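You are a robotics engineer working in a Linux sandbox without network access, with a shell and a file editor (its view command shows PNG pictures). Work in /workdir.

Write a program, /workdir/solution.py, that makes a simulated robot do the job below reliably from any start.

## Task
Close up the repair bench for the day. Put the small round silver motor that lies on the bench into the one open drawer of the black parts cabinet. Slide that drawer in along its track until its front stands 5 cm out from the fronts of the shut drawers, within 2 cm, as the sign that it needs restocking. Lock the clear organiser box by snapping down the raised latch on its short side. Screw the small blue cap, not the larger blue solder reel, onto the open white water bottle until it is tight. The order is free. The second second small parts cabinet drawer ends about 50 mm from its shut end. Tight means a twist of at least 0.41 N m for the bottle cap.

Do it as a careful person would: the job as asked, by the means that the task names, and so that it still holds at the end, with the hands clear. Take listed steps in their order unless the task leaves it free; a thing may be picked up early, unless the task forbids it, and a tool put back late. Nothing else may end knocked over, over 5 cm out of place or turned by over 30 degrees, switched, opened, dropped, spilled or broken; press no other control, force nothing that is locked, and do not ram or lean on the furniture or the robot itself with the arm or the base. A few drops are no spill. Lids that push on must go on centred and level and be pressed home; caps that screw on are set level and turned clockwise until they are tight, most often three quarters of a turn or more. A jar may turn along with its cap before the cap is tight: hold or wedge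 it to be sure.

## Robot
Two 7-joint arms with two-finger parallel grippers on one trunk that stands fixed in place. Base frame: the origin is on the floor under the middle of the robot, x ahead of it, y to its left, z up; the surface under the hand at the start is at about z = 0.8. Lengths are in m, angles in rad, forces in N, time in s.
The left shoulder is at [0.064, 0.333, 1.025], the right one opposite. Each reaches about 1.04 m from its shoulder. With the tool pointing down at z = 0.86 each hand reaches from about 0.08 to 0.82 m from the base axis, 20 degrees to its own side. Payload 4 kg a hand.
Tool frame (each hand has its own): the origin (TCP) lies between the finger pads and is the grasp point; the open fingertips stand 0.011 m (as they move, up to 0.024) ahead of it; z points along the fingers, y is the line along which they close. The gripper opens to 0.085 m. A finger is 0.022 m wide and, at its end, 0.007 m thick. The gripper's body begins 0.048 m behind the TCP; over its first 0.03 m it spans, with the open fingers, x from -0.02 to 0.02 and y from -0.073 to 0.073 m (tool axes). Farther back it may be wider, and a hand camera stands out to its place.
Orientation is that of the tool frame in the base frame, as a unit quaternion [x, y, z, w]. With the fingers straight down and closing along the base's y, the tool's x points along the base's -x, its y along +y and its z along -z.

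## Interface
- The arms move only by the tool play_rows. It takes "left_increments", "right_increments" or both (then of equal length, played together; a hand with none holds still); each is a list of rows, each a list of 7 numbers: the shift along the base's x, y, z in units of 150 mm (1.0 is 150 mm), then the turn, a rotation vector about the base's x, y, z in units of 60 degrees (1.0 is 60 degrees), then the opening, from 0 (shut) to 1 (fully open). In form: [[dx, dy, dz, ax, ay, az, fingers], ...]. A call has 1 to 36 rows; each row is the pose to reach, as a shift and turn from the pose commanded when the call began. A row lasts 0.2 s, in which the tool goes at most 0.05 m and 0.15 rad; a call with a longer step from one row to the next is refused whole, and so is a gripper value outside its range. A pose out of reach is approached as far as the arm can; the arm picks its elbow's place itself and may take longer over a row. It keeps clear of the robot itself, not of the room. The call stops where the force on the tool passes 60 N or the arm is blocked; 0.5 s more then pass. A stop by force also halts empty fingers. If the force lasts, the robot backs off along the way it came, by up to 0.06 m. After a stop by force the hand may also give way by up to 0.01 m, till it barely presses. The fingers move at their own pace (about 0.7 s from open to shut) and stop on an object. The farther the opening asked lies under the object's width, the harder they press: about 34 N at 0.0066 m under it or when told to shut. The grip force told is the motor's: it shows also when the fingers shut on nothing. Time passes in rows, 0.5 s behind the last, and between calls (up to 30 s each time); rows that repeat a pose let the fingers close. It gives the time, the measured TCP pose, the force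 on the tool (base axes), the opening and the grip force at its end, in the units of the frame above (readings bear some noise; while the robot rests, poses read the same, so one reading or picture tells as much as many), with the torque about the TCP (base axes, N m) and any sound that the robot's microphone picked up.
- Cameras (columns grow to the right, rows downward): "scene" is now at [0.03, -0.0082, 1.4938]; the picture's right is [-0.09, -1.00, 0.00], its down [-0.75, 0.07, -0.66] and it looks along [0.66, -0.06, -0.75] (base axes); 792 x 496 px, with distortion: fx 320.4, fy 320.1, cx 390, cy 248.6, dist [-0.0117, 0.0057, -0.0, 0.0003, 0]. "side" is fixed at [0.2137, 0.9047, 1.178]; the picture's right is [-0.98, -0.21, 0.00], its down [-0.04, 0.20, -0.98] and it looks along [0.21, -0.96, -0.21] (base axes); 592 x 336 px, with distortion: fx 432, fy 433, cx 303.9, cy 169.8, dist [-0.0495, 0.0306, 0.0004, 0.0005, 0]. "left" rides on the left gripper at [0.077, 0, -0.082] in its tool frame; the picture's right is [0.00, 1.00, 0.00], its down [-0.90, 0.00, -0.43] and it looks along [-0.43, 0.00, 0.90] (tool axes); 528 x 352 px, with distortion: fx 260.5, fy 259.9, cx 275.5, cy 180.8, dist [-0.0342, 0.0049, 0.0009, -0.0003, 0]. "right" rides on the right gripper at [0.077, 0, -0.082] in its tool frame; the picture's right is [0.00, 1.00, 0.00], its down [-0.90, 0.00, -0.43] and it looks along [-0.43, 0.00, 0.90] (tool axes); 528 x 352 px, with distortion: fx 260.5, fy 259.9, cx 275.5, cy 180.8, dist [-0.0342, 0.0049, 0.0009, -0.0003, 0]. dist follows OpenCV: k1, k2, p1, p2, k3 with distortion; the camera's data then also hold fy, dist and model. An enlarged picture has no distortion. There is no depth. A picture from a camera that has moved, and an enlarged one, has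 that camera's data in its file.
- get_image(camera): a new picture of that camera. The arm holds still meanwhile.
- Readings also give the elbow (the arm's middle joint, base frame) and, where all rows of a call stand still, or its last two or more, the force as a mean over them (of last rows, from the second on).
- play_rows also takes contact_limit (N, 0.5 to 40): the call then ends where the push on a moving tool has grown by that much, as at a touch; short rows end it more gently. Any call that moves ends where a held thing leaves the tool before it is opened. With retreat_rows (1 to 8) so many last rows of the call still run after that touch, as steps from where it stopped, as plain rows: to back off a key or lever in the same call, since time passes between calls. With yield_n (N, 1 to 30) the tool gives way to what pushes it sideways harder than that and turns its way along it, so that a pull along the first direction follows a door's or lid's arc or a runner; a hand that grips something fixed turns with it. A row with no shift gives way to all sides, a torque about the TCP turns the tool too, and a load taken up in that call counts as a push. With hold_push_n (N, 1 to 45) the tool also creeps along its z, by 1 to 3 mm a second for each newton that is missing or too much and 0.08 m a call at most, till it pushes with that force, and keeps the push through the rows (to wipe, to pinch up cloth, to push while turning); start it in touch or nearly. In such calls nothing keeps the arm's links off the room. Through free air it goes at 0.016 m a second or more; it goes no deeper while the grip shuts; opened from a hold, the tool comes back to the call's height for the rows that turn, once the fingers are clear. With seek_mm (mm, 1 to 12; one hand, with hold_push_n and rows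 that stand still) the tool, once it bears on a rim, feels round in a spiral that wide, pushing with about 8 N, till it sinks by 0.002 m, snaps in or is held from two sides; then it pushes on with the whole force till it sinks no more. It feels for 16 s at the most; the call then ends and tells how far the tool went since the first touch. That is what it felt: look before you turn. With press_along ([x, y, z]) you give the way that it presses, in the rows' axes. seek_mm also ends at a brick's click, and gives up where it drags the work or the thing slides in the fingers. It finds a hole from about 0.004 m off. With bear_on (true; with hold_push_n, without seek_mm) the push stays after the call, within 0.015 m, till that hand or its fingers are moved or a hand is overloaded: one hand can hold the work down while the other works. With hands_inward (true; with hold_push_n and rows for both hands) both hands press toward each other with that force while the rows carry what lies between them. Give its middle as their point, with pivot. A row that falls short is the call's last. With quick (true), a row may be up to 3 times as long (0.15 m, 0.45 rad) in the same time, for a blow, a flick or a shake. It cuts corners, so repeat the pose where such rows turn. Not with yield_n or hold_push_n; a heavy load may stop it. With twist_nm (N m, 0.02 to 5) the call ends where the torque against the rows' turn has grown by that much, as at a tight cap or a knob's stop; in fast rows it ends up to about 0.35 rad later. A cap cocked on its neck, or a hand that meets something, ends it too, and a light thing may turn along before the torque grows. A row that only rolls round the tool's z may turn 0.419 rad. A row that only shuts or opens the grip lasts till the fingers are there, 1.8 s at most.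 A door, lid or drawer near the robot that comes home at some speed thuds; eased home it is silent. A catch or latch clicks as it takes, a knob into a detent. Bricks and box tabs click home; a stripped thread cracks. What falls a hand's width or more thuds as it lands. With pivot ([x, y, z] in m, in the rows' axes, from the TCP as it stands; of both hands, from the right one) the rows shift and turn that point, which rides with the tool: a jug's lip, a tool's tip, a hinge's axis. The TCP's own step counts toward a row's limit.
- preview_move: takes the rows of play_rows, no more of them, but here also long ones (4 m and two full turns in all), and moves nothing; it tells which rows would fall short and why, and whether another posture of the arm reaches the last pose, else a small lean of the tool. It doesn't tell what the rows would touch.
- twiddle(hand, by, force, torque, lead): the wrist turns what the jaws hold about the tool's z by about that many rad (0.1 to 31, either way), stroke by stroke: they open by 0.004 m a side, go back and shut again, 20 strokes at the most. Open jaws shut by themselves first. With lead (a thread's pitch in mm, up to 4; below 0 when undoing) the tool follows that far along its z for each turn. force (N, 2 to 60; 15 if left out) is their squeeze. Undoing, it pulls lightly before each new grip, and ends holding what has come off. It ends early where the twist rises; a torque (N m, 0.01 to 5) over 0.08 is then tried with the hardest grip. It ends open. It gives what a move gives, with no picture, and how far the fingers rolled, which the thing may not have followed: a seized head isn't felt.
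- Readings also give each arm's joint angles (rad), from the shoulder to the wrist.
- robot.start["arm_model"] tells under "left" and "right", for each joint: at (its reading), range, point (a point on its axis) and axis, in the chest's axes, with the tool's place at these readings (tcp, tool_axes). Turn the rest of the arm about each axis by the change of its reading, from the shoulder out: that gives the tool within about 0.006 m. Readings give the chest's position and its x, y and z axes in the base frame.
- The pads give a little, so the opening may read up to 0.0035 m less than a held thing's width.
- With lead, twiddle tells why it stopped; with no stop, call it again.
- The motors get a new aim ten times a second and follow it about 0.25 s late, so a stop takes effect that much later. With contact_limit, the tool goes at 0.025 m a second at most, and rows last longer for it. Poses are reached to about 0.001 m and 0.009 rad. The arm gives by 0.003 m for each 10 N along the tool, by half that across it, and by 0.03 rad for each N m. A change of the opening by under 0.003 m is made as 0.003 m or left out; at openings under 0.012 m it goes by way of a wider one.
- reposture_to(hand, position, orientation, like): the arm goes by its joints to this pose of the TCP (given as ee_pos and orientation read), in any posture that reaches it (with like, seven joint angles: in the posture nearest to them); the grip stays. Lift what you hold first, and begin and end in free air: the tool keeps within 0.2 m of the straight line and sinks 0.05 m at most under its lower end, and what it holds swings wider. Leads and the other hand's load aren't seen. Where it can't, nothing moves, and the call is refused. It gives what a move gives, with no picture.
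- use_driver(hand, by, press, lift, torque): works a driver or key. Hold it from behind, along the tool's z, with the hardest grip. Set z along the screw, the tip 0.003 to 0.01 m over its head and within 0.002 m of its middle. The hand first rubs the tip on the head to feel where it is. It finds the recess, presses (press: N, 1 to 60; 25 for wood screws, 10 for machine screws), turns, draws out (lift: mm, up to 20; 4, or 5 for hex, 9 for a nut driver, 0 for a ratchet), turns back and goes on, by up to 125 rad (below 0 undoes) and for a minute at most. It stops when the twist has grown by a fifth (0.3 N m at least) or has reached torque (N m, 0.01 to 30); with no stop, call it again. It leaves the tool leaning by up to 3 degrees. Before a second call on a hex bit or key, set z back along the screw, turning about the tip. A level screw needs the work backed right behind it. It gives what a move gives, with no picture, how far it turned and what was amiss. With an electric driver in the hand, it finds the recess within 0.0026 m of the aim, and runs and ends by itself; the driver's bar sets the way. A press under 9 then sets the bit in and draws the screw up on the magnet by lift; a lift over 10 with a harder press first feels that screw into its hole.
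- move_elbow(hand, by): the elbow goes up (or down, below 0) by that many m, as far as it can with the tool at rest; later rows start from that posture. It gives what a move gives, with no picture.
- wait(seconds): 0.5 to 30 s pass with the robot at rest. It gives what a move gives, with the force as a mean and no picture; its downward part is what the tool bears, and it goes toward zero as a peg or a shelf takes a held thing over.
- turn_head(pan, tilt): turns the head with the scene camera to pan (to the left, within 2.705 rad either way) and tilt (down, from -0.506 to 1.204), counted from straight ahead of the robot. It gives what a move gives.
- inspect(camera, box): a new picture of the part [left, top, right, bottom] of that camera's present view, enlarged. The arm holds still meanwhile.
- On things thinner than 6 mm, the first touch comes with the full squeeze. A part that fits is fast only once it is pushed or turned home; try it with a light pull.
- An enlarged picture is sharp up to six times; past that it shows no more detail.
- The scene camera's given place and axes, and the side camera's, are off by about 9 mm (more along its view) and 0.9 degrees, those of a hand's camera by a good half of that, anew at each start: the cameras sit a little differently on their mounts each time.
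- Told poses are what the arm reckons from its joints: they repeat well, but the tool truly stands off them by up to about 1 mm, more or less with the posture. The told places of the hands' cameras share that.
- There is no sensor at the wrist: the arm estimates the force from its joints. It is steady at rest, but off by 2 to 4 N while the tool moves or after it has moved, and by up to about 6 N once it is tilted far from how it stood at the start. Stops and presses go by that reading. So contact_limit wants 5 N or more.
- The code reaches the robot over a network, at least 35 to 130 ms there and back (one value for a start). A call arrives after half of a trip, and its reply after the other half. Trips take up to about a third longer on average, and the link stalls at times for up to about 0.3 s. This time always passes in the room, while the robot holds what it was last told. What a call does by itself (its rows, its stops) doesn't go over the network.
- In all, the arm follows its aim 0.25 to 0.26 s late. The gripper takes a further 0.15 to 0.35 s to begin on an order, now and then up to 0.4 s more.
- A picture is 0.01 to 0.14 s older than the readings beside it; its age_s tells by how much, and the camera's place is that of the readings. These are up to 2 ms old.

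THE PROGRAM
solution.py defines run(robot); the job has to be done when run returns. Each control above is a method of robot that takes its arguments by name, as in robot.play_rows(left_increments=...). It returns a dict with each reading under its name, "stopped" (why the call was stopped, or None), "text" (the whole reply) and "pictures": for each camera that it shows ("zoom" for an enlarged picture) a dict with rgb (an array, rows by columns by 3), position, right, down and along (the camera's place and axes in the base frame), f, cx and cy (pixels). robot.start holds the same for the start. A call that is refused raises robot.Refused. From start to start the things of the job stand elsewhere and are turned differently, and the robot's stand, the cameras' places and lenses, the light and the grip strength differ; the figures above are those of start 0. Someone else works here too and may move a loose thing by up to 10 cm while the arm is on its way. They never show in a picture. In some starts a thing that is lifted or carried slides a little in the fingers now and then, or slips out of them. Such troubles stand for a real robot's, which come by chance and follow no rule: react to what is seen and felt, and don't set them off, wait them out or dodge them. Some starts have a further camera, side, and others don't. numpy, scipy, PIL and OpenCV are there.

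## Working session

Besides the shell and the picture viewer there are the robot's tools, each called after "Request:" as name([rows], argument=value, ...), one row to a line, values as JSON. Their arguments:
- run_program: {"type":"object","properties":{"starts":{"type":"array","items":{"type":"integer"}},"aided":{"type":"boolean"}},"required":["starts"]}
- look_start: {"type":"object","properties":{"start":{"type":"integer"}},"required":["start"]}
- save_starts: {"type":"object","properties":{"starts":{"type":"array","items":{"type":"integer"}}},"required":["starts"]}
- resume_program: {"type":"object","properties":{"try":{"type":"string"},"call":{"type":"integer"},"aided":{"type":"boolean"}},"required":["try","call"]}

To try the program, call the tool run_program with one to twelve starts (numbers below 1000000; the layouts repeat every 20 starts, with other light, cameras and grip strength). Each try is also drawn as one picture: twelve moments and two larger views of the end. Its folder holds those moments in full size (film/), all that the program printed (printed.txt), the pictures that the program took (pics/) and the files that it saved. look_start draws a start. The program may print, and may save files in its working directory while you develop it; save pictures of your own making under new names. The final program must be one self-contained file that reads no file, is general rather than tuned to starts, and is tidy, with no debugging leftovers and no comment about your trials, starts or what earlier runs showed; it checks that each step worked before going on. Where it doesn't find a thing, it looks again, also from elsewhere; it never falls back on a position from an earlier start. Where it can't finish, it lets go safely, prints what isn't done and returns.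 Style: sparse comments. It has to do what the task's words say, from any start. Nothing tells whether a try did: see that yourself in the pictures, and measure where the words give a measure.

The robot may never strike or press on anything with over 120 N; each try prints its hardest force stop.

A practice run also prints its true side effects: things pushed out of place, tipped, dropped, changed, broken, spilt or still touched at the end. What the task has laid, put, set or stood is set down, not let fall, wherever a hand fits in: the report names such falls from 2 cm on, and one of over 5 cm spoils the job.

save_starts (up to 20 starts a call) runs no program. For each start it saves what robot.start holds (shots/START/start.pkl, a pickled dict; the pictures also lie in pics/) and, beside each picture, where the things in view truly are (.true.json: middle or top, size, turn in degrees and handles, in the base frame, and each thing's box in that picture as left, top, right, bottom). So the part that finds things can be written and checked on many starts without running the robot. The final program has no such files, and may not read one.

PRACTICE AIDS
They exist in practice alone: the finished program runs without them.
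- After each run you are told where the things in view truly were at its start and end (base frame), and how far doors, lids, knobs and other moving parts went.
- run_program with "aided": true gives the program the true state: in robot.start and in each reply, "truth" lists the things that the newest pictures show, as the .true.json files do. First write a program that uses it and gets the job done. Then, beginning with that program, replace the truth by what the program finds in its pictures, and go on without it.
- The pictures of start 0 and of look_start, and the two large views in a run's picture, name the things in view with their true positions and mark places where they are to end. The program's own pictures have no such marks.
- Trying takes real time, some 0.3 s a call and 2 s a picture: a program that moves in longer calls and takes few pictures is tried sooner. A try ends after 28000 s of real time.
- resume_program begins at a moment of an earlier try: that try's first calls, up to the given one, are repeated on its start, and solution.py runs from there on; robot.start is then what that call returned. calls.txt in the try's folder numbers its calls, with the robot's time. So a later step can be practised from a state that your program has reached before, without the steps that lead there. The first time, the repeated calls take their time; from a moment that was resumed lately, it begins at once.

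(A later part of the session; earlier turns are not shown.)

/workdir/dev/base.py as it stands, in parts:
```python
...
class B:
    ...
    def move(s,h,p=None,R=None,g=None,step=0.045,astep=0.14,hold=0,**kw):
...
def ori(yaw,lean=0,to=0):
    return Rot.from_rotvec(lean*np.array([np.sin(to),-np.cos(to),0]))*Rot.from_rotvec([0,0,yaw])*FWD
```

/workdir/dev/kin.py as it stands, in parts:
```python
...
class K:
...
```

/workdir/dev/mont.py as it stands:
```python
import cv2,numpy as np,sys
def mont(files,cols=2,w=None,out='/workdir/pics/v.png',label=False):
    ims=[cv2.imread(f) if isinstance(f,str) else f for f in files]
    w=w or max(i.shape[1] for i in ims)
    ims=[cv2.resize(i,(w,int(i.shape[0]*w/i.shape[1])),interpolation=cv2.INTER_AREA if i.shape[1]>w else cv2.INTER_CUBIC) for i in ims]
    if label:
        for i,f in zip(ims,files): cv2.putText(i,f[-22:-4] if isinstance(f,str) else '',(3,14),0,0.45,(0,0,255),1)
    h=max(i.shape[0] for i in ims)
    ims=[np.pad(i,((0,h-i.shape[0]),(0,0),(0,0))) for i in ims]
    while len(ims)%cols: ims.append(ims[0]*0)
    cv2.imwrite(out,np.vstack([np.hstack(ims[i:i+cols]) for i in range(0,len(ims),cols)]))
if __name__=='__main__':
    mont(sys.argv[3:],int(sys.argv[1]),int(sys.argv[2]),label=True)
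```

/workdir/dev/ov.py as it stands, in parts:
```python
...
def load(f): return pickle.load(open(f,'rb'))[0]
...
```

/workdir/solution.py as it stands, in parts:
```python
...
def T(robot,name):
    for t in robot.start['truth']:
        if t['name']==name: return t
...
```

```bash
cd /workdir; cat dev/base.py > solution.py; cat >> solution.py <<'E'
def st(b,tag,h='left'):
    l=b.last
    r=b.r.get_image(camera='side')
    t=[t for t in r['truth'] if t['name'] in('water bottle','bottle cap')]
    print(tag,l[h+'_ee_pos'],'q7',l[h+'_joint angles'][6],'Fz',l[h+'_wrist_force'][2],'T',l[h+'_wrist_torque'][2],'Tr',l['right_wrist_torque'][2],'w',l[h+'_gripper_width'],(l['stopped'] or '')[:60],l.get('heard'),[(x.get('centre')[2],x.get('yaw')) for x in t])
def turn(b,a,**kw):
    n=int(np.ceil(a/0.1))
    rows=[[0,0,0,0,0,-a*k/n/(np.pi/3),0] for k in range(1,n+1)]
    b.last=b.r.play_rows(left_increments=rows+rows[-1:]*2,**kw); st(b,'turn')
def run(robot):
    b=B(robot)
    b.move('right',[0.4,-0.3,1.2],ori(1.5)); b.move('right',[0.42,-0.3,1.2],ori(-0.5))
    b.move('left',[0.32,0.1,1.2],ori(-1.5))
    R=ori(0.5)
    b.move('left',[0.32,-0.04,1.15],R)
    b.move('left',[0.32,-0.04,0.826],R,g=0.7)
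    b.move('left',g=0,hold=4)
    b.move('left',[0.34,0.0,1.07],ori(1.2))
    if b.last['stopped']: print(b.last['text']); return
    R=ori(1.8)
    b.move('left',[0.442,0.17,1.06],R,hold=2); st(b,'over')
    if b.last['stopped']: print(b.last['text']); return
    b.move('left',[0.442,0.17,1.03],R,step=0.002,contact_limit=6); st(b,'touch')
    turn(b,3.3,hold_push_n=8)
    b.move('left',g=0.7,hold=2)
    b.move('left',[0.442,0.17,1.1])
    b.move('left',[0.45,0.33,1.15],ori(1.0))
    phi=1.6; d=np.array([np.cos(phi),np.sin(phi),0]); c=np.array([0.442,0.17,0])
    RR=ori(phi-np.pi,np.pi/2,phi)
    b.move('right',c-0.12*d+[0,0,1.17],ori(phi-np.pi,0.8,phi))
    b.move('right',c-0.0*d+[0,0,1.12],RR)
    b.move('right',c+[0,0,1.0],RR)
    b.move('right',c+[0,0,0.968],RR,step=0.004,contact_limit=10); st(b,'r','right')
    b.move('right',g=0,hold=4); st(b,'rgrip','right')
    R=ori(1.0)
    b.move('left',[0.442,0.17,1.1],R); 
    b.move('left',[0.442,0.17,1.041],R,hold=2); b.move('left',g=0,hold=3); st(b,'regrip')
    for a in [0.7]+[0.1]*22:
        turn(b,a)
        if b.last['stopped'] or b.last['left_joint angles'][6]>2.8: break
    b.move('left',g=0.7,hold=3); st(b,'open')
    b.move('left',[0.442,0.17,1.15]); st(b,'end')
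E
```

```text
(no output)
```

Request:
run_program(starts=[0], aided=true)

```text
start 0: the program ran to its end; ended at 92 s after 77 calls; force stops 0; side effects: water bottle is still touched; picture: runs/009_start0/film.png
truly, at the start (base frame, m): rumble motor middle [0.375, 0.052, 0.81], turned -94.0 degrees; second second small parts cabinet drawer inside top [0.787, -0.282, 0.958], turned -90.0 degrees; second second small parts cabinet drawer middle [0.785, -0.282, 0.975], slid to 0.1248 (shut 0.0, open 0.125); organiser latch middle [0.597, 0.315, 0.845], turned to 80.0 degrees (shut 0.0, open 80.0); water bottle middle [0.442, 0.17, 0.914], turned -103.0 degrees; bottle cap middle [0.32, -0.04, 0.808], turned -90.0 degrees
truly, at the end (base frame, m): rumble motor middle [0.375, 0.052, 0.81], turned -94.0 degrees; second second small parts cabinet drawer inside top [0.787, -0.282, 0.958], turned -90.0 degrees; second second small parts cabinet drawer middle [0.785, -0.282, 0.975], slid to 0.1248 (shut 0.0, open 0.125); organiser latch middle [0.597, 0.315, 0.845], turned to 80.0 degrees (shut 0.0, open 80.0); water bottle middle [0.442, 0.17, 0.914], turned -103.0 degrees; bottle cap middle [0.442, 0.17, 1.024], turned -13.0 degrees; circuit board middle [0.53, 0.04, 0.809], turned -82.0 degrees; diamond four-key contact pad middle [0.551, 0.353, 0.805], turned -90.0 degrees; wide four-key contact pad middle [0.545, 0.36, 0.803], turned -90.0 degrees; controller bumper middle [0.588, 0.342, 0.806], turned -90.0 degrees; compartment divider middle [0.54, 0.391, 0.821], turned -90.0 degrees; lipped trigger middle [0.597, 0.357, 0.806], turned -90.0 degrees; domed trigger middle [0.61, 0.344, 0.806], turned -90.0 degrees; two-pin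 trigger middle [0.585, 0.37, 0.806], turned -90.0 degrees; half-round trigger middle [0.608, 0.364, 0.806], turned -90.0 degrees; glossy ribbed trigger middle [0.58, 0.407, 0.834], turned -90.0 degrees
truly, parts that move: second second small parts cabinet drawer slides from 0 (shut) to 125 (open) mm: 124.8 at the start, 124.8 to 124.8 on the way, 124.8 at the end; organiser latch turns from 0 (shut) to 80 (open) degrees: 80 at the start, 80 to 80 on the way, 80 at the end; spray bottle trigger turns from 0 (shut) to 20 (open) degrees: -0 at the start, -0 to -0 on the way, -0 at the end; organiser lid turns from 0 (shut) to 185 (open) degrees: -0 at the start, -0 to -0 on the way, -0 at the end
Fz -0.3 T -0.13 Tr -0.27 w 0.0335  None [(0.914, -103.0), (1.025, 96.0)]
turn [0.4412, 0.1693, 1.0412] q7 -0.279 Fz 0.1 T 0.0 Tr -0.33 w 0.0335  None [(0.914, -103.0), (1.025, 91.0)]
turn [0.4413, 0.1696, 1.0412] q7 -0.185 Fz -0.5 T 0.04 Tr -0.3 w 0.0335  None [(0.914, -103.0), (1.025, 85.0)]
turn [0.441, 0.1697, 1.0411] q7 -0.089 Fz -1.1 T 0.09 Tr -0.38 w 0.0335  None [(0.914, -103.0), (1.025, 79.0)]
turn [0.4411, 0.1698, 1.041] q7 0.003 Fz -0.1 T -0.04 Tr -0.34 w 0.0335  None [(0.914, -103.0), (1.025, 74.0)]
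turn [0.4412, 0.1698, 1.041] q7 0.105 Fz -1.5 T 0.0 Tr -0.35 w 0.0335  None [(0.914, -103.0), (1.025, 68.0)]
turn [0.4411, 0.17, 1.0408] q7 0.197 Fz -0.7 T 0.09 Tr -0.36 w 0.0335  None [(0.914, -103.0), (1.025, 62.0)]
turn [0.4414, 0.1696, 1.0408] q7 0.291 Fz -1.7 T 0.06 Tr -0.45 w 0.0335  None [(0.914, -103.0), (1.025, 56.0)]
turn [0.4412, 0.1698, 1.0407] q7 0.391 Fz -0.7 T -0.01 Tr -0.3 w 0.0335  None [(0.914, -103.0), (1.024, 50.0)]
turn [0.4412, 0.17, 1.0406] q7 0.487 Fz -0.8 T 0.0 Tr -0.34 w 0.0335  None [(0.914, -103.0), (1.024, 45.0)]
turn [0.4413, 0.1699, 1.0406] q7 0.581 Fz -0.3 T -0.04 Tr -0.31 w 0.0335  None [(0.914, -103.0), (1.024, 39.0)]
turn [0.4414, 0.1702, 1.0405] q7 0.677 Fz -1.5 T 0.05 Tr -0.23 w 0.0335  None [(0.914, -103.0), (1.024, 34.0)]
turn [0.4414, 0.1703, 1.0404] q7 0.777 Fz -1.3 T 0.22 Tr -0.34 w 0.0335  None [(0.914, -103.0), (1.024, 29.0)]
turn [0.4413, 0.1703, 1.0403] q7 0.878 Fz -1.2 T 0.12 Tr -0.17 w 0.0335  None [(0.914, -103.0), (1.024, 23.0)]
turn [0.4415, 0.1703, 1.0403] q7 0.969 Fz -0.1 T 0.16 Tr -0.25 w 0.0335  None [(0.914, -103.0), (1.024, 18.0)]
turn [0.4413, 0.1701, 1.0403] q7 1.061 Fz 0.6 T 0.01 Tr -0.26 w 0.0335  None [(0.914, -103.0), (1.024, 11.0)]
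turn [0.4414, 0.1703, 1.0402] q7 1.154 Fz 0.4 T -0.04 Tr -0.1 w 0.0335  None [(0.914, -103.0), (1.024, 5.0)]
turn [0.4418, 0.1702, 1.0402] q7 1.244 Fz 0.0 T 0.27 Tr -0.26 w 0.0335  None [(0.914, -104.0), (1.024, 0.0)]
turn [0.442, 0.1705, 1.0399] q7 1.333 Fz -0.5 T 0.35 Tr -0.6 w 0.0335  None [(0.914, -104.0), (1.024, -5.0)]
turn [0.442, 0.1706, 1.0399] q7 1.421 Fz -2.0 T 0.5 Tr -0.68 w 0.0335  None [(0.914, -104.0), (1.024, -10.0)]
turn [0.4424, 0.1702, 1.0399] q7 1.513 Fz -1.8 T 0.69 Tr -0.69 w 0.0335  None [(0.914, -104.0), (1.024, -15.0)]
open [0.4425, 0.1682, 1.0413] q7 1.532 Fz -0.8 T 0.05 Tr -0.21 w 0.0595  None [(0.914, -103.0), (1.024, -13.0)]
end [0.4414, 0.1711, 1.1503] q7 1.531 Fz -1.0 T 0.0 Tr -0.2 w 0.0595  None [(0.914, -103.0), (1.024, -13.0)]
```

```bash
cd /workdir; tail -8 runs/009_start0/calls.txt; head -9 runs/009_start0/printed.txt | cut -c1-200; python3 - <<'E'
s=open('solution.py').read()
s=s[:s.index('def run(robot)')]+'''def run(robot):
    b=B(robot); b.g['left']=0
    for a in [0.1]*12:
        turn(b,a)
    b.move('left',g=0.7,hold=3); st(b,'open')
'''
open('solution.py','w').write(s)
E
```

```text
70 87.4 s play_rows
71 87.5 s get_image
72 88.7 s play_rows
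73 88.8 s get_image
74 90.7 s play_rows
75 90.8 s get_image
76 92.0 s play_rows
77 92.2 s get_image
over [0.4424, 0.1706, 1.0603] q7 -1.881 Fz -0.1 T -0.01 Tr 0.06 w 0.0332  None [(0.914, -103.0), (1.045, -22.0)]
touch [0.4422, 0.1704, 1.0517] q7 -1.874 Fz 2.3 T 0.04 Tr 0.08 w 0.0332 stopped in row 7 (left hand): the force on the tool changed  None [(0.914, -103.0), (1.036, -23.0)]
turn [0.4418, 0.1685, 1.0412] q7 1.173 Fz 8.5 T 0.09 Tr 0.08 w 0.0332  None [(0.914, -103.0), (1.025, 148.0)]
r [0.442, 0.1696, 0.9687] q7 -0.283 Fz 0.3 T -0.23 Tr -0.23 w 0.0853  None [(0.914, -103.0), (1.025, 148.0)]
rgrip [0.4416, 0.1695, 0.9687] q7 -0.281 Fz -0.4 T -0.16 Tr -0.16 w 0.0825  None [(0.914, -103.0), (1.025, 148.0)]
regrip [0.4412, 0.169, 1.042] q7 -1.218 Fz -1.5 T 0.05 Tr -0.28 w 0.0335  None [(0.914, -103.0), (1.025, 148.0)]
turn [0.4407, 0.1694, 1.0417] q7 -0.569 Fz -0.6 T 0.02 Tr -0.3 w 0.0335  None [(0.914, -103.0), (1.025, 108.0)]
turn [0.441, 0.1693, 1.0416] q7 -0.471 Fz -1.0 T -0.08 Tr -0.32 w 0.0335  None [(0.914, -103.0), (1.025, 102.0)]
turn [0.4413, 0.1693, 1.0413] q7 -0.379 Fz -0.3 T -0.13 Tr -0.27 w 0.0335  None [(0.914, -103.0), (1.025, 96.0)]
```

Request:
resume_program(try="009_start0", call=73, aided=true)

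```text
start 0: the program ran to its end; ended at 110 s after 26 calls; force stops 0; side effects: water bottle is still touched; picture: runs/010_start0/film.png
truly, at the start (base frame, m): rumble motor middle [0.375, 0.052, 0.81], turned -94.0 degrees; second second small parts cabinet drawer inside top [0.787, -0.282, 0.958], turned -90.0 degrees; second second small parts cabinet drawer middle [0.785, -0.282, 0.975], slid to 0.1248 (shut 0.0, open 0.125); organiser latch middle [0.597, 0.315, 0.845], turned to 80.0 degrees (shut 0.0, open 80.0); water bottle middle [0.442, 0.17, 0.914], turned -103.0 degrees; bottle cap middle [0.32, -0.04, 0.808], turned -90.0 degrees
truly, at the end (base frame, m): rumble motor middle [0.375, 0.052, 0.81], turned -94.0 degrees; second second small parts cabinet drawer inside top [0.787, -0.282, 0.958], turned -90.0 degrees; second second small parts cabinet drawer middle [0.785, -0.282, 0.975], slid to 0.1248 (shut 0.0, open 0.125); organiser latch middle [0.597, 0.315, 0.845], turned to 80.0 degrees (shut 0.0, open 80.0); water bottle middle [0.442, 0.17, 0.914], turned -103.0 degrees; bottle cap middle [0.442, 0.17, 1.024], turned -23.0 degrees; circuit board middle [0.53, 0.04, 0.809], turned -82.0 degrees; diamond four-key contact pad middle [0.551, 0.353, 0.805], turned -90.0 degrees; wide four-key contact pad middle [0.545, 0.36, 0.803], turned -90.0 degrees; controller bumper middle [0.588, 0.342, 0.806], turned -90.0 degrees; compartment divider middle [0.54, 0.391, 0.821], turned -90.0 degrees; lipped trigger middle [0.597, 0.357, 0.806], turned -90.0 degrees; domed trigger middle [0.61, 0.344, 0.806], turned -90.0 degrees; two-pin trigger middle [0.585, 0.37, 0.806], turned -90.0 degrees; half-round trigger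 middle [0.608, 0.364, 0.806], turned -90.0 degrees; glossy ribbed trigger middle [0.58, 0.407, 0.834], turned -90.0 degrees
truly, parts that move: second second small parts cabinet drawer slides from 0 (shut) to 125 (open) mm: 124.8 at the start, 124.8 to 124.8 on the way, 124.8 at the end; organiser latch turns from 0 (shut) to 80 (open) degrees: 80 at the start, 80 to 80 on the way, 80 at the end; spray bottle trigger turns from 0 (shut) to 20 (open) degrees: -0 at the start, -0 to -0 on the way, -0 at the end; organiser lid turns from 0 (shut) to 185 (open) degrees: -0 at the start, -0 to -0 on the way, -0 at the end
turn [0.442, 0.1688, 1.0403] q7 1.611 Fz -1.2 T 0.47 Tr -0.71 w 0.0332  None [(0.914, -104.0), (1.024, -14.0)]
turn [0.4421, 0.1688, 1.0403] q7 1.702 Fz -0.7 T 0.56 Tr -0.8 w 0.0332  None [(0.914, -104.0), (1.024, -17.0)]
turn [0.4417, 0.1687, 1.0403] q7 1.789 Fz -3.7 T 0.74 Tr -0.88 w 0.0332  None [(0.914, -105.0), (1.024, -22.0)]
turn [0.4416, 0.1689, 1.0404] q7 1.881 Fz -2.7 T 0.87 Tr -1.07 w 0.0332  None [(0.914, -105.0), (1.024, -25.0)]
turn [0.4421, 0.1686, 1.0407] q7 1.998 Fz -3.7 T 0.85 Tr -1.03 w 0.0335  None [(0.914, -105.0), (1.024, -25.0)]
turn [0.4415, 0.1683, 1.041] q7 2.101 Fz -4.6 T 0.53 Tr -0.8 w 0.0335  None [(0.914, -104.0), (1.024, -24.0)]
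turn [0.4415, 0.1691, 1.0413] q7 2.189 Fz -0.8 T 0.67 Tr -0.9 w 0.0332  None [(0.914, -104.0), (1.024, -24.0)]
turn [0.4417, 0.1689, 1.0415] q7 2.278 Fz -1.8 T 0.6 Tr -0.79 w 0.0332  None [(0.914, -105.0), (1.024, -24.0)]
turn [0.4421, 0.1694, 1.0417] q7 2.37 Fz -2.5 T 0.78 Tr -1.02 w 0.0332  None [(0.914, -105.0), (1.024, -25.0)]
turn [0.4416, 0.1686, 1.042] q7 2.468 Fz -1.2 T 0.65 Tr -0.85 w 0.0335  None [(0.914, -105.0), (1.024, -25.0)]
turn [0.4419, 0.169, 1.0421] q7 2.564 Fz -1.7 T 0.59 Tr -0.73 w 0.0332  None [(0.914, -105.0), (1.024, -25.0)]
turn [0.4417, 0.1691, 1.0422] q7 2.665 Fz -1.5 T 0.69 Tr -0.83 w 0.0329  None [(0.914, -104.0), (1.024, -24.0)]
open [0.4425, 0.1685, 1.0411] q7 2.683 Fz -1.0 T -0.05 Tr -0.21 w 0.0601  None [(0.914, -103.0), (1.024, -23.0)]
```

```bash
cd /workdir; cat > dev/collect.py <<'E'
import numpy as np, cv2, pickle
from scipy.spatial.transform import Rotation as Rot
FWD = Rot.from_quat([1, 0, 0, 0])
CAM_AT=np.array([0.077,0,-0.082]); CAM_ALONG=np.array([-0.43,0,0.903])
def unit(a): return np.array([np.cos(a),np.sin(a),0.])
def rot(yaw,tilt): return Rot.from_rotvec([tilt[1],-tilt[0],0])*Rot.from_rotvec([0,0,yaw])*FWD
class Hand:
    def __init__(s,bot,name):
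        s.bot=bot; s.name=name; s.side=1 if name=='left' else -1; s.grip=1.; s.yaw=-s.side*np.pi
    def state(s):
        l=s.bot.last; R=Rot.from_quat(l[s.name+'_orientation']); z=R.apply([0,0,1]); n=np.hypot(*z[:2])
        tilt=z[:2]*(np.arctan2(n,-z[2])/max(n,1e-9))
        x=(rot(0,tilt)*FWD.inv()).inv().apply(R.apply([1,0,0])); yaw=np.arctan2(x[1],x[0])
        s.yaw+= (yaw-s.yaw+np.pi)%(2*np.pi)-np.pi
        return np.r_[l[s.name+'_ee_pos'],s.yaw,tilt]
    def move(s,p,yaw=0,tilt=(0,0)):
        goal=np.r_[p,yaw,tilt[:2]]
        while True:
            a=s.state(); d=goal-a
            n=int(np.ceil(max(np.linalg.norm(d[:3])/0.045,(abs(d[3])+np.linalg.norm(d[4:]))/0.14,1)))
            m=min(n,35); R0=rot(a[3],a[4:]); rows=[]
            rv=[(rot(w[3],w[4:])*R0.inv()).as_rotvec() for w in [a+d*i/n for i in range(1,m+1)]]
            m=min(m,int(2.9/max(1e-9,(abs(d[3])+np.linalg.norm(d[4:]))/n)))
            rows=[[float(v) for v in np.r_[d[:3]*(i+1)/n/0.15,rv[i]/(np.pi/3),s.grip]] for i in range(m)]
            s.bot.last=s.bot.r.play_rows(**{s.name+'_increments':rows+rows[-1:]})
            s.yaw=a[3]+d[3]*m/n
            if m==n or s.bot.last['stopped']: break
        e=s.state()-goal
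        if np.linalg.norm(e[:3])>0.004 or np.abs(e[3:]).max()>0.03: print('SHORT',s.name,np.round(goal,2),np.round(e,3),s.bot.last[s.name+'_joint angles'])
    def view(s,X,dist,yaw,tilt=(0,0),zmin=0):
        R=rot(yaw,tilt); a=R.apply(CAM_ALONG); p=np.array(X)-a*dist-R.apply(CAM_AT)
        if p[2]<zmin: p=p+a*(zmin-p[2])/a[2]
        return p,yaw,tilt
def proj(p,X):
    d=np.asarray(X,float)-p['position']; z=d@p['along']
    return np.stack([p['cx']+p['f']*(d@p['right'])/z,p['cy']+p.get('fy',p['f'])*(d@p['down'])/z],-1)
class Bot:
    def __init__(s,r): s.r=r; s.last=r.start; s.L=Hand(s,'left'); s.R=Hand(s,'right'); s.D={}; s.T={}
    def pic(s,cam,name,box=None):
        if box is not None:
            H,W=s.r.start['pictures'][cam]['rgb'].shape[:2]; box=[int(v) for v in np.clip(box,0,[W,H,W,H])]
        r=s.r.inspect(camera=cam,box=box) if box is not None else s.r.get_image(camera=cam)
        p=r['pictures']['zoom' if box is not None else cam]; p['truth']=r.get('truth'); s.D[name]=p
        for t in r.get('truth',[]): s.T[t['name']]=np.array(t.get('centre',t.get('top')))
        return p
    def two(s,h,name,X,w):
        p=s.pic(h,name); u=proj(p,X); s.pic(h,name+'z',[u[0]-w,u[1]-w/1.5,u[0]+w,u[1]+w/1.5])
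def run(robot):
    b=Bot(robot)
    for t in robot.start['truth']: b.T[t['name']]=np.array(t.get('centre',t.get('top')))
    for h in (b.L,b.R):
        k=h.side; b.D[h.name+'c0']=robot.start['pictures'][h.name]
        X=[0.52,0.2*k,0.8]
        for i,(yaw,tilt) in enumerate([(-2.0,(0.0,0.0)),(-0.9,(0.45,0.1)),(0.2,(0.55,-0.35)),(1.3,(0.35,0.3))]):
            h.move(*h.view(X,0.4,yaw*k,(tilt[0],tilt[1]*k),1.13)); b.pic(h.name,h.name+'c%d'%(i+1))
            print(h.name,np.round(h.state(),2),b.last[h.name+'_joint angles'],b.last[h.name+'_elbow'])
        h.move([0.33,0.55*k,1.17],0.6*k); print('park',b.last[h.name+'_joint angles'],b.last[h.name+'_elbow'])
    robot.turn_head(pan=0,tilt=0.9)
    p=b.pic('scene','scene')
    b.pic('scene','sL',[110,130,430,400]); b.pic('scene','sR',[360,130,680,400])
    R,L=b.R,b.L
    for i,(p,yaw,tilt) in enumerate([([0.5,-0.36,1.13],0.1,(1.15,0.1)),([0.5,-0.27,1.05],0,(1.45,0)),([0.5,-0.16,1.15],-0.2,(1.1,-0.25))]):
        R.move(p,yaw,tilt); b.pic('right','cab%d'%i)
    m=b.T['rumble motor']; az=np.arctan2(m[1]+0.33,m[0]-0.06)
    R.move([m[0],m[1],1.15],az); b.two('right','motorH',m,90)
    m=b.T['rumble motor']; bo=b.T['water bottle']
    if np.linalg.norm((m-bo)[:2])<0.2: az=np.arctan2(*(m-bo)[1::-1]); az=np.clip(az,-1.3,2.6) if az>-2.4 else 2.8
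    R.move([m[0],m[1],1.15],az); R.move([m[0],m[1],0.9],az); b.two('right','motor',m,60); R.move([m[0],m[1],1.15],az); R.move([0.33,-0.55,1.17],-0.6)
    c=b.T['bottle cap']; bo=b.T['water bottle']; az=np.arctan2(*(c-bo)[1::-1]); az=az if az<1 else az-2*np.pi; az=max(az,-3)
    L.move([c[0],c[1],1.15],az); L.move([c[0],c[1],0.9 if np.linalg.norm((c-bo)[:2])>0.115 else 1.05],az); b.two('left','cap',c,60); L.move([c[0],c[1],1.15],az)
    bo=b.T['water bottle']; L.move(*L.view([bo[0],bo[1],1.028],0.2,0,(0,0),1.1)); b.two('left','neck',[bo[0],bo[1],1.028],70)
    la=b.T.get('organiser latch',np.array([0.6,0.32,0.845]))
    L.move([la[0],la[1],1.12],1.57); b.two('left','latchH',la,120); la=b.T['organiser latch']
    L.move([la[0],la[1]+0.0,0.93],1.57); b.two('left','latch',la,100); L.move([la[0],la[1],1.12],1.57)
    print(robot.preview_move(left_increments=[[1,0,0,0,0,0,1],[4,0,0,0,0,0,1]])['text'][:600])
    pickle.dump(b.D,open('data.pkl','wb'))
E
cp dev/collect.py solution.py
```

```text
(no output)
```

Request:
run_program(starts=[1,14], aided=true)

```text
start 1: the program ran to its end; ended at 72 s after 54 calls; force stops 0; side effects: none; picture: runs/011_start1/film.png
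truly, at the start (base frame, m): rumble motor middle [0.423, -0.067, 0.81], turned -151.0 degrees; second second small parts cabinet drawer inside top [0.787, -0.232, 0.958], turned -90.0 degrees; second second small parts cabinet drawer middle [0.785, -0.232, 0.975], slid to 0.1248 (shut 0.0, open 0.125); organiser latch middle [0.597, 0.365, 0.845], turned to 80.0 degrees (shut 0.0, open 80.0); water bottle middle [0.555, 0.224, 0.914], turned -167.0 degrees; spray bottle trigger middle [0.615, -0.388, 1.025], turned to -0.0 degrees (shut 0.0, open 20.0); bottle cap middle [0.32, 0.01, 0.808], turned -90.0 degrees; rear cover middle [0.53, -0.18, 0.808], turned -101.0 degrees; circuit board middle [0.53, -0.04, 0.809], turned -90.0 degrees
truly, at the end (base frame, m): rumble motor middle [0.423, -0.067, 0.81], turned -151.0 degrees; second second small parts cabinet drawer inside top [0.787, -0.232, 0.958], turned -90.0 degrees; second second small parts cabinet drawer middle [0.785, -0.232, 0.975], slid to 0.1248 (shut 0.0, open 0.125); organiser latch middle [0.597, 0.365, 0.845], turned to 80.0 degrees (shut 0.0, open 80.0); water bottle middle [0.555, 0.224, 0.914], turned -167.0 degrees; glossy ribbed trigger middle [0.58, 0.457, 0.834], turned -90.0 degrees; organiser lid middle [0.587, 0.497, 0.849], turned to -0.0 degrees (shut 0.0, open 185.0); compartment divider middle [0.594, 0.441, 0.821], turned -90.0 degrees; compartment divider middle [0.641, 0.442, 0.821], turned -90.0 degrees; long-tailed trigger middle [0.602, 0.468, 0.825], turned -90.0 degrees; compartment divider middle [0.54, 0.441, 0.821], turned -90.0 degrees; pointed trigger middle [0.58, 0.467, 0.825], turned -89.0 degrees; glossy square trigger middle [0.598, 0.448, 0.816], turned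 -90.0 degrees; oval trigger middle [0.589, 0.474, 0.824], turned -90.0 degrees; controller bumper middle [0.588, 0.392, 0.806], turned -90.0 degrees; lipped trigger middle [0.597, 0.407, 0.806], turned -90.0 degrees
truly, parts that move: second second small parts cabinet drawer slides from 0 (shut) to 125 (open) mm: 124.8 at the start, 124.8 to 124.8 on the way, 124.8 at the end; organiser latch turns from 0 (shut) to 80 (open) degrees: 80 at the start, 80 to 80 on the way, 80 at the end; spray bottle trigger turns from 0 (shut) to 20 (open) degrees: -0 at the start, -0 to -0 on the way, -0 at the end; organiser lid turns from 0 (shut) to 185 (open) degrees: -0 at the start, -0 to -0 on the way, -0 at the end
left [ 0.47  0.09  1.13 -2.    0.   -0.  ] [0.677, 0.393, 0.264, 1.103, -0.101, 1.655, 1.557] [0.1899, 0.2319, 1.4132]
left [ 0.44  0.07  1.13 -0.9   0.45  0.1 ] [1.211, 0.171, 0.429, 1.513, 0.337, 1.237, 0.026] [0.0921, 0.2621, 1.439]
left [ 0.45  0.35  1.13  0.2   0.55 -0.35] [1.052, -0.431, 1.056, 1.916, 0.0, 0.899, -0.131] [-0.0169, 0.483, 1.4089]
left [0.43 0.21 1.13 1.3  0.36 0.3 ] [0.794, 0.063, 0.148, 1.628, 0.454, 1.365, -2.019] [0.0832, 0.314, 1.445]
park [1.286, -0.349, 1.52, 1.403, 0.356, 1.744, -0.305] [0.0321, 0.4661, 1.422]
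right [ 0.47 -0.09  1.13  2.   -0.    0.  ] [0.579, 0.393, 0.094, 1.094, -0.038, 1.656, 1.504] [0.1982, -0.2459, 1.413]
right [ 0.44 -0.07  1.13  0.9   0.45 -0.11] [1.026, 0.169, 0.202, 1.506, 0.384, 1.255, -0.01] [0.102, -0.2708, 1.4391]
right [ 0.45 -0.35  1.13 -0.2   0.55  0.36] [0.888, -0.332, 1.021, 1.916, -0.188, 0.915, 0.061] [-0.0169, -0.438, 1.4241]
right [ 0.43 -0.21  1.13 -1.31  0.35 -0.31] [0.679, 0.072, 0.026, 1.62, 0.459, 1.375, -2.033] [0.087, -0.3151, 1.444]
park [1.288, -0.351, 1.527, 1.401, 0.349, 1.745, -0.293] [0.0318, -0.4662, 1.4219]
SHORT right [ 0.5  -0.27  1.05  0.    1.45  0.  ] [-0.    -0.067  0.059  0.071 -0.226  0.069] [-0.452, -0.161, -0.237, 2.529, 0.564, -0.525, -0.429]
SHORT left [ 0.32  0.01  1.15 -2.4   0.    0.  ] [ 0.001  0.021  0.002  0.115  0.002 -0.01 ] [3.056, -0.538, 1.543, 1.332, 0.552, 1.778, 0.901]
SHORT left [ 0.32  0.01  0.9  -2.4   0.    0.  ] [ 0.002  0.011  0.138  0.07  -0.003 -0.008] [3.065, -0.614, 1.641, 1.634, 0.613, 1.471, 0.86]
SHORT left [ 0.32  0.01  1.15 -2.4   0.    0.  ] [ 0.003  0.01  -0.083  0.056  0.007 -0.017] [3.058, -0.525, 1.695, 1.569, 0.527, 1.492, 0.969]
left hand would fall short: row 1, 2 (row 1: joint 6 at its end (1 is at the shoulder); short by 0.076 m and 0.0 rad; no clear posture reaches the last pose from here)

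start 14: the program ran to its end; ended at 69 s after 53 calls; force stops 0; side effects: none; picture: runs/011_start14/film.png
truly, at the start (base frame, m): rumble motor middle [0.363, -0.248, 0.81], turned 169.0 degrees; second second small parts cabinet drawer middle [0.785, -0.282, 0.975], slid to 0.1248 (shut 0.0, open 0.125); organiser latch middle [0.597, 0.315, 0.845], turned to 80.0 degrees (shut 0.0, open 80.0); water bottle middle [0.299, 0.052, 0.914], turned 157.0 degrees; bottle cap middle [0.32, -0.04, 0.808], turned -90.0 degrees; circuit board middle [0.53, 0.04, 0.809], turned -82.0 degrees
truly, at the end (base frame, m): rumble motor middle [0.363, -0.248, 0.81], turned 169.0 degrees; second second small parts cabinet drawer middle [0.785, -0.282, 0.975], slid to 0.1248 (shut 0.0, open 0.125); organiser latch middle [0.597, 0.315, 0.845], turned to 80.0 degrees (shut 0.0, open 80.0); water bottle middle [0.299, 0.052, 0.914], turned 157.0 degrees; glossy ribbed trigger middle [0.58, 0.407, 0.834], turned -90.0 degrees; organiser lid middle [0.587, 0.447, 0.849], turned to -0.0 degrees (shut 0.0, open 185.0); compartment divider middle [0.594, 0.391, 0.821], turned -90.0 degrees; compartment divider middle [0.641, 0.392, 0.821], turned -90.0 degrees; long-tailed trigger middle [0.602, 0.418, 0.825], turned -90.0 degrees; compartment divider middle [0.54, 0.391, 0.821], turned -90.0 degrees; pointed trigger middle [0.58, 0.417, 0.825], turned -89.0 degrees; glossy square trigger middle [0.598, 0.398, 0.816], turned -90.0 degrees; oval trigger middle [0.589, 0.424, 0.824], turned -90.0 degrees; controller bumper middle [0.588, 0.342, 0.806], turned -90.0 degrees; lipped trigger middle [0.597, 0.357, 0.806], turned -90.0 degrees; wedge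 trigger middle [0.611, 0.399, 0.816], turned -89.0 degrees
truly, parts that move: second second small parts cabinet drawer slides from 0 (shut) to 125 (open) mm: 124.8 at the start, 124.8 to 124.8 on the way, 124.8 at the end; organiser latch turns from 0 (shut) to 80 (open) degrees: 80 at the start, 80 to 80 on the way, 80 at the end; organiser lid turns from 0 (shut) to 185 (open) degrees: -0 at the start, -0 to -0 on the way, -0 at the end; spray bottle trigger turns from 0 (shut) to 20 (open) degrees: -0 at the start, -0 to -0 on the way, -0 at the end
left [ 0.47  0.09  1.13 -2.   -0.    0.  ] [0.595, 0.394, 0.12, 1.094, -0.044, 1.656, 1.511] [0.1972, 0.2431, 1.4129]
left [ 0.44  0.07  1.13 -0.9   0.45  0.1 ] [1.042, 0.164, 0.225, 1.513, 0.377, 1.246, -0.003] [0.0999, 0.2722, 1.44]
left [ 0.45  0.35  1.13  0.2   0.55 -0.35] [0.904, -0.342, 1.016, 1.916, -0.155, 0.911, 0.024] [-0.0181, 0.4418, 1.423]
left [0.43 0.21 1.13 1.3  0.35 0.3 ] [0.695, 0.066, 0.045, 1.627, 0.459, 1.365, -2.03] [0.0852, 0.3159, 1.4449]
park [1.302, -0.387, 1.473, 1.401, 0.396, 1.765, -0.351] [0.03, 0.4811, 1.4169]
right [ 0.47 -0.09  1.13  2.   -0.   -0.  ] [0.578, 0.396, 0.094, 1.091, -0.037, 1.662, 1.503] [0.1989, -0.245, 1.4129]
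right [ 0.44 -0.07  1.13  0.9   0.46 -0.1 ] [1.028, 0.166, 0.197, 1.515, 0.393, 1.248, -0.017] [0.1011, -0.273, 1.44]
right [ 0.45 -0.35  1.13 -0.2   0.55  0.36] [0.878, -0.328, 1.019, 1.916, -0.199, 0.918, 0.072] [-0.0169, -0.436, 1.425]
right [ 0.44 -0.21  1.13 -1.3   0.35 -0.3 ] [0.689, 0.072, 0.04, 1.62, 0.456, 1.37, -2.026] [0.087, -0.3151, 1.4439]
park [1.299, -0.356, 1.524, 1.4, 0.363, 1.752, -0.309] [0.033, -0.469, 1.421]
SHORT right [ 0.5  -0.27  1.05  0.    1.45  0.  ] [ 0.    -0.067  0.06   0.073 -0.222  0.077] [-0.511, -0.157, -0.279, 2.527, 0.599, -0.543, -0.459]
left hand would fall short: row 1, 2 (row 1: joint 6 at its end (1 is at the shoulder); short by 0.078 m and 0.0 rad; no clear posture reaches the last pose from here)
```

```bash
cd /workdir; cat > dev/dv.py <<'E'
import pickle,sys,cv2
sys.path.insert(0,'/workdir/dev')
from mont import mont
def show(run,names,cols,w):
    D=pickle.load(open(f'/workdir/runs/{run}/data.pkl','rb'))
    mont([D[n]['rgb'][...,::-1].copy() for n in names],cols,w)
if __name__=='__main__': show(sys.argv[1],sys.argv[4:],int(sys.argv[2]),int(sys.argv[3]))
E
python3 dev/dv.py 011_start14 3 528 scene sL sR cab0 cab1 cab2 motorH motor motorz neck neckz capz latchH latchHz latch
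```

```text
(no output)
```

View /workdir/pics/v.png

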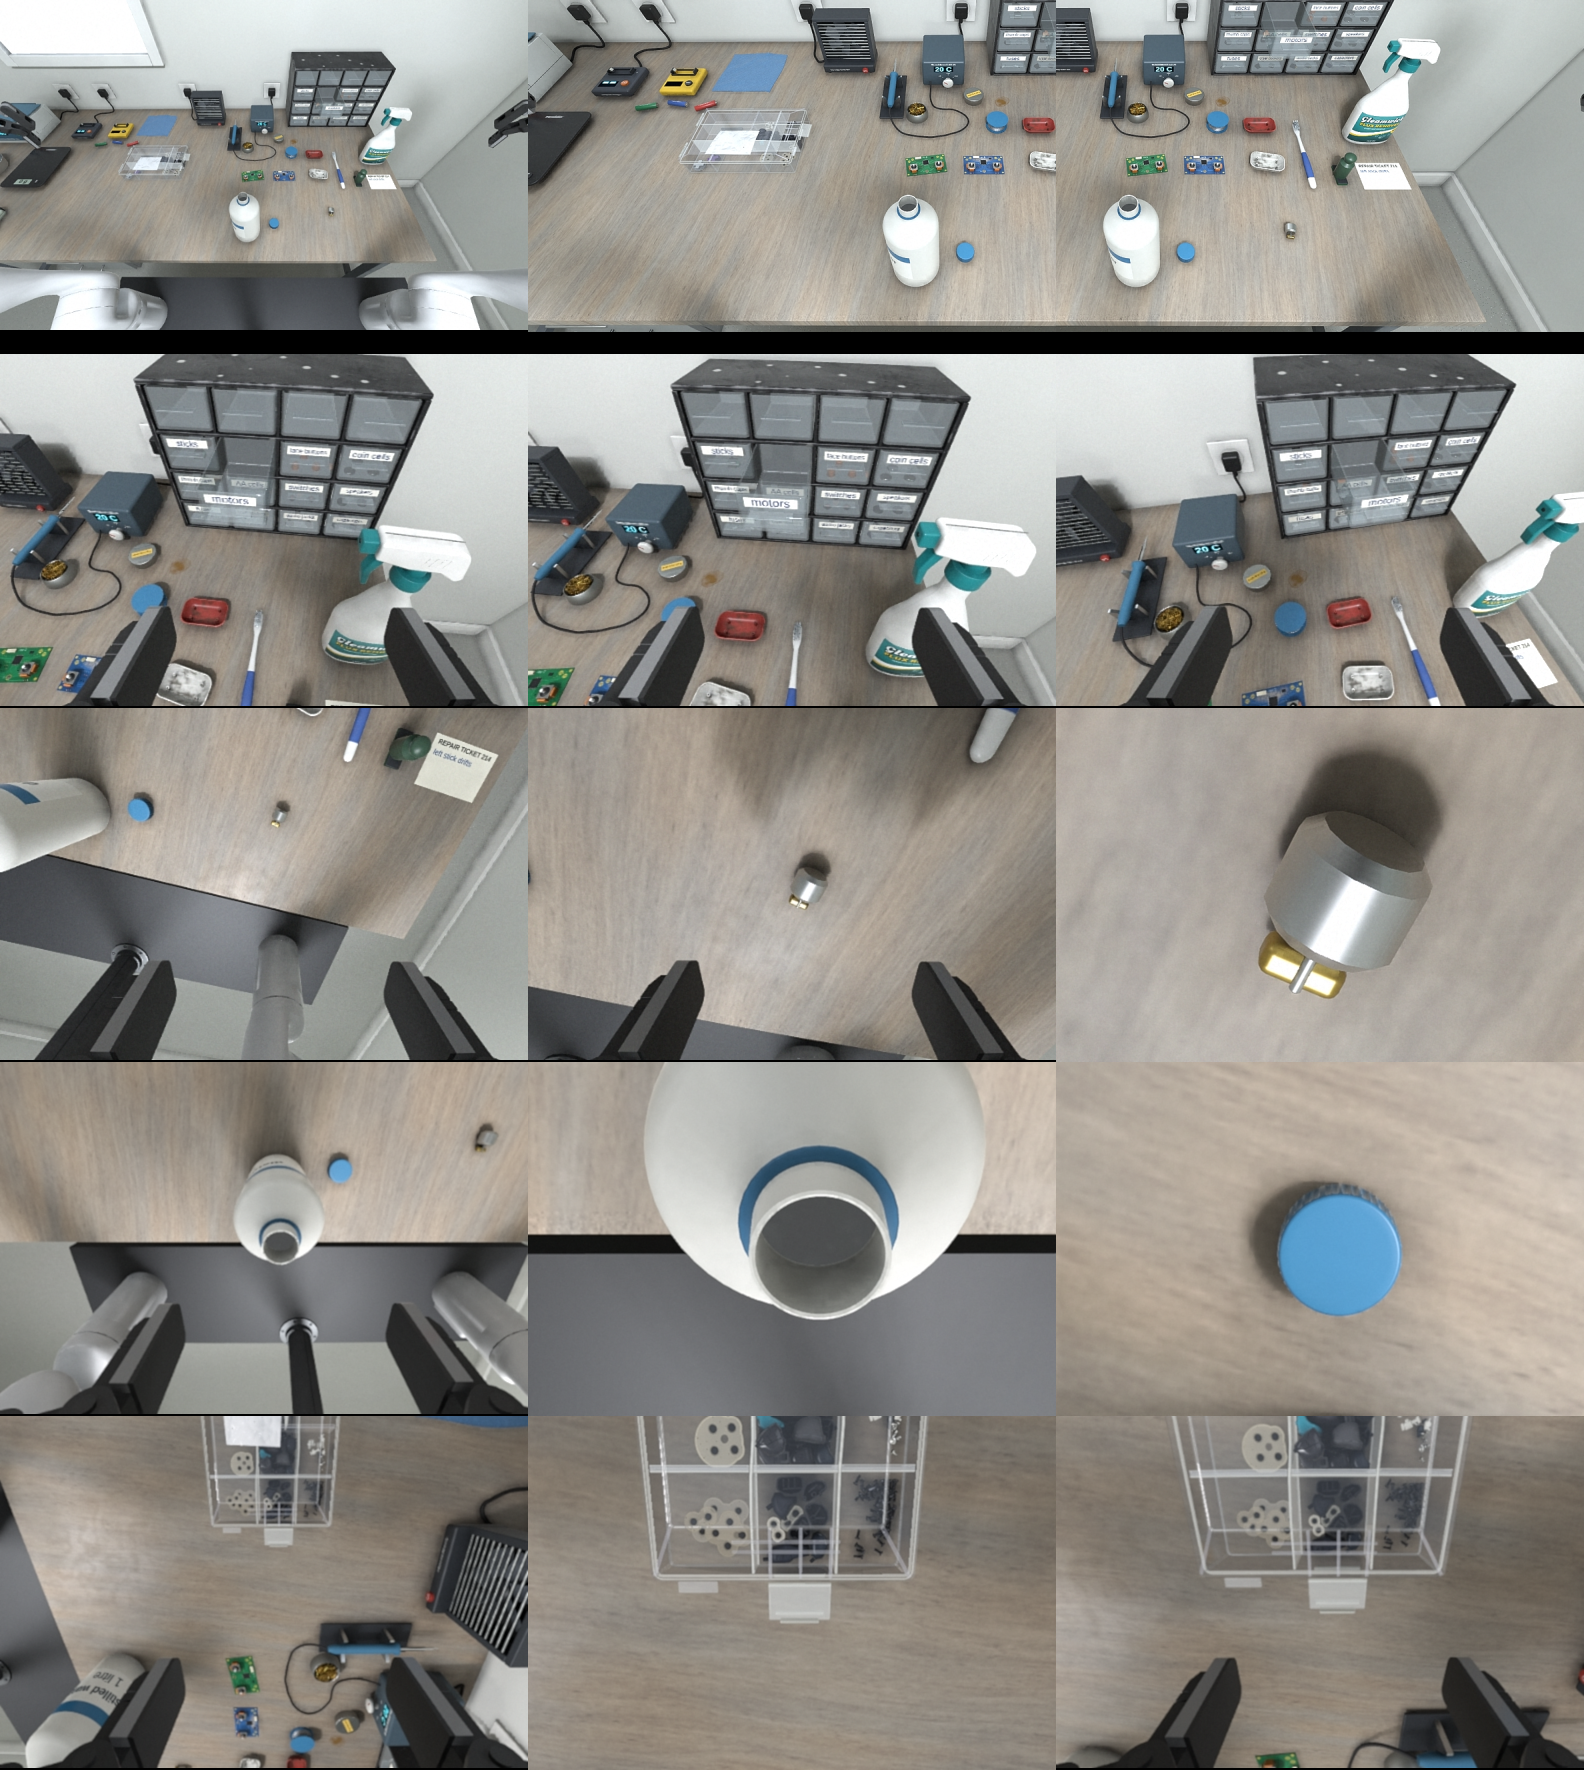

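```bash
cd /workdir; cat > dev/cam.py <<'E'
import itertools
import cv2
import numpy as np
from scipy.optimize import least_squares
from scipy.spatial.transform import Rotation as Rot


class View:
    """A picture with its camera's data, corrected by the error of the camera's mount."""

    def __init__(self, data, mount=np.zeros(6)):
        self.data, self.rgb = data, np.ascontiguousarray(data["rgb"])
        self.K = np.array([[data["f"], 0, data["cx"]], [0, data.get("fy", data["f"]), data["cy"]], [0, 0, 1]])
        self.dist = np.array(data.get("dist", np.zeros(5)), float)
        axes = Rot.from_matrix(np.array([data["right"], data["down"], data["along"]]).T)
        self.pos = data["position"] + axes.apply(mount[:3])
        self.R = (axes * Rot.from_rotvec(mount[3:])).as_matrix()

    def project(self, points):
        d = (np.asarray(points, float) - self.pos) @ self.R
        xy = d[..., :2] / np.maximum(d[..., 2:], 1e-3)
        r2 = np.minimum((xy ** 2).sum(-1, keepdims=True), 3)
        k1, k2, p1, p2 = self.dist[:4]
        xy = xy * (1 + k1 * r2 + k2 * r2 ** 2 + 2 * (xy @ [p2, p1])[..., None]) + r2 * [p2, p1]
        return xy * np.diag(self.K)[:2] + self.K[:2, 2]

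    def rays(self, pixels):
        xy = cv2.undistortPoints(np.asarray(pixels, float).reshape(-1, 1, 2), self.K, self.dist)[:, 0]
        d = np.c_[xy, np.ones(len(xy))] @ self.R.T
        return d / np.linalg.norm(d, axis=1, keepdims=True)

    def on_level(self, pixels, z):
        d = self.rays(pixels)
        return self.pos + d * (z - self.pos[2]) / d[:, 2:]


def meet(pa, da, pb, db):
    """Where pairs of rays come nearest, and by what angle they miss each other."""
    n = np.cross(da, db)
    nn = np.maximum((n * n).sum(-1), 1e-9)
    s = (np.cross(pb - pa, db) * n).sum(-1) / nn
    t = (np.cross(pb - pa, da) * n).sum(-1) / nn
    miss = (n @ (pb - pa)) / np.sqrt(nn) / np.hypot(s, t)
    return (pa + da * s[..., None] + pb + db * t[..., None]) / 2, np.where((s > 0.05) & (t > 0.05), miss, 1.0)


def calibrate(pictures):
    """The mount's error, and points of the room, from pictures that one hand took in several poses."""
    sift = cv2.SIFT_create(2500, contrastThreshold=0.008, enable_precise_upscale=True)
    found = [sift.detectAndCompute(cv2.cvtColor(p["rgb"], cv2.COLOR_RGB2GRAY), None) for p in pictures]
    views, pairs = [View(p) for p in pictures], []
    for i, j in itertools.combinations(range(len(views)), 2):
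        good = [a for a, b in cv2.BFMatcher().knnMatch(found[i][1], found[j][1], k=2) if a.distance < 0.75 * b.distance]
        if len(good) < 8:
            continue
        a = views[i].rays([found[i][0][m.queryIdx].pt for m in good])
        b = views[j].rays([found[j][0][m.trainIdx].pt for m in good])
        keep = np.abs(meet(views[i].pos, a, views[j].pos, b)[1]) < 0.05
        pairs.append((i, j, a[keep] @ views[i].R, b[keep] @ views[j].R))

    def cross(mount):
        v = [View(p, mount) for p in pictures]
        met = [meet(v[i].pos, a @ v[i].R.T, v[j].pos, b @ v[j].R.T) for i, j, a, b in pairs]
        return np.vstack([m[0] for m in met]), np.hstack([m[1] for m in met])

    mount = np.zeros(6)
    for scale in (0.008, 0.003, 0.001):
        mount = least_squares(lambda m: np.r_[cross(m)[1] / scale, m / 0.02], mount, loss="cauchy", x_scale=0.005).x
    points, miss = cross(mount)
    return mount, points[np.abs(miss) < 0.002], miss
E
cat > dev/t_cal.py <<'E'
import sys,pickle,time,glob; sys.path.insert(0,'dev')
from cam import *
np.set_printoptions(precision=2,suppress=True,linewidth=150)
for f in sorted(glob.glob('runs/011_*/data.pkl')):
    D=pickle.load(open(f,'rb'))
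    for h in('left','right'):
        for sel in (range(5),(0,1,2),(2,3,4),(0,3,4)):
            t=time.time(); m,P,miss=calibrate([D[h+'c%d'%i] for i in sel])
            z=P[:,2]; zs=np.arange(0.75,0.85,0.0005); z0=zs[np.argmax([np.exp(-((z-a)/0.001)**2/2).sum() for a in zs])]
            print(f,h,m[:3]*1e3,np.degrees(m[3:]),len(P),len(miss),'med %.2f px'%(np.median(abs(miss))*260),'z %.4f'%z0,'%.1fs'%(time.time()-t))
E
python3 dev/t_cal.py
```

```text
runs/011_start1/data.pkl left [ 2.21 -0.47 -0.8 ] [ 0.02  0.25 -1.05] 495 650 med 0.21 px z 0.7990 2.0s
runs/011_start1/data.pkl left [ 3.52 -0.68  5.33] [ 0.05  0.22 -0.28] 239 276 med 0.15 px z 0.7975 0.9s
runs/011_start1/data.pkl left [ 2.88 -0.57 -1.26] [ 0.04  0.19 -0.65] 112 174 med 0.28 px z 0.7985 1.0s
runs/011_start1/data.pkl left [ 2.53 -0.26  1.6 ] [ 0.06  0.22 -0.9 ] 142 179 med 0.18 px z 0.7980 0.9s
runs/011_start1/data.pkl right [ 1.48 -1.05 -0.96] [-0.15  0.   -0.39] 501 757 med 0.26 px z 0.8015 2.7s
runs/011_start1/data.pkl right [ 1.61 -1.26 -0.56] [-0.15 -0.06  0.1 ] 243 339 med 0.23 px z 0.8005 1.2s
runs/011_start1/data.pkl right [-2.16 -1.99  0.25] [-0.23  0.46  0.17] 115 190 med 0.30 px z 0.8015 1.2s
runs/011_start1/data.pkl right [ 1.49 -0.78  2.91] [-0.12  0.03  0.26] 155 208 med 0.21 px z 0.7965 1.0s
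runs/011_start14/data.pkl left [-3.88 -0.5   8.48] [0.78 0.08 0.09] 1179 1468 med 0.21 px z 0.7990 2.3s
runs/011_start14/data.pkl left [-4.41 -1.18  8.67] [ 0.68  0.16 -0.19] 580 646 med 0.15 px z 0.7985 1.1s
runs/011_start14/data.pkl left [-3.2  -0.77  8.44] [ 0.76 -0.01  0.31] 285 380 med 0.27 px z 0.7980 1.0s
runs/011_start14/data.pkl left [-3.8   0.26  8.61] [ 0.88  0.05 -0.12] 306 395 med 0.25 px z 0.7970 0.9s
runs/011_start14/data.pkl right [-1.49 -5.71 13.05] [-0.33  0.08 -0.34] 650 894 med 0.26 px z 0.8005 2.5s
runs/011_start14/data.pkl right [-1.35 -5.43 14.46] [-0.27  0.04 -0.4 ] 317 400 med 0.22 px z 0.7990 1.2s
runs/011_start14/data.pkl right [-2.42 -6.52  8.03] [-0.46  0.21 -0.59] 143 229 med 0.32 px z 0.8010 1.2s
runs/011_start14/data.pkl right [-2.22 -5.18 14.06] [-0.28  0.16 -0.08] 151 216 med 0.29 px z 0.8005 1.0s
```

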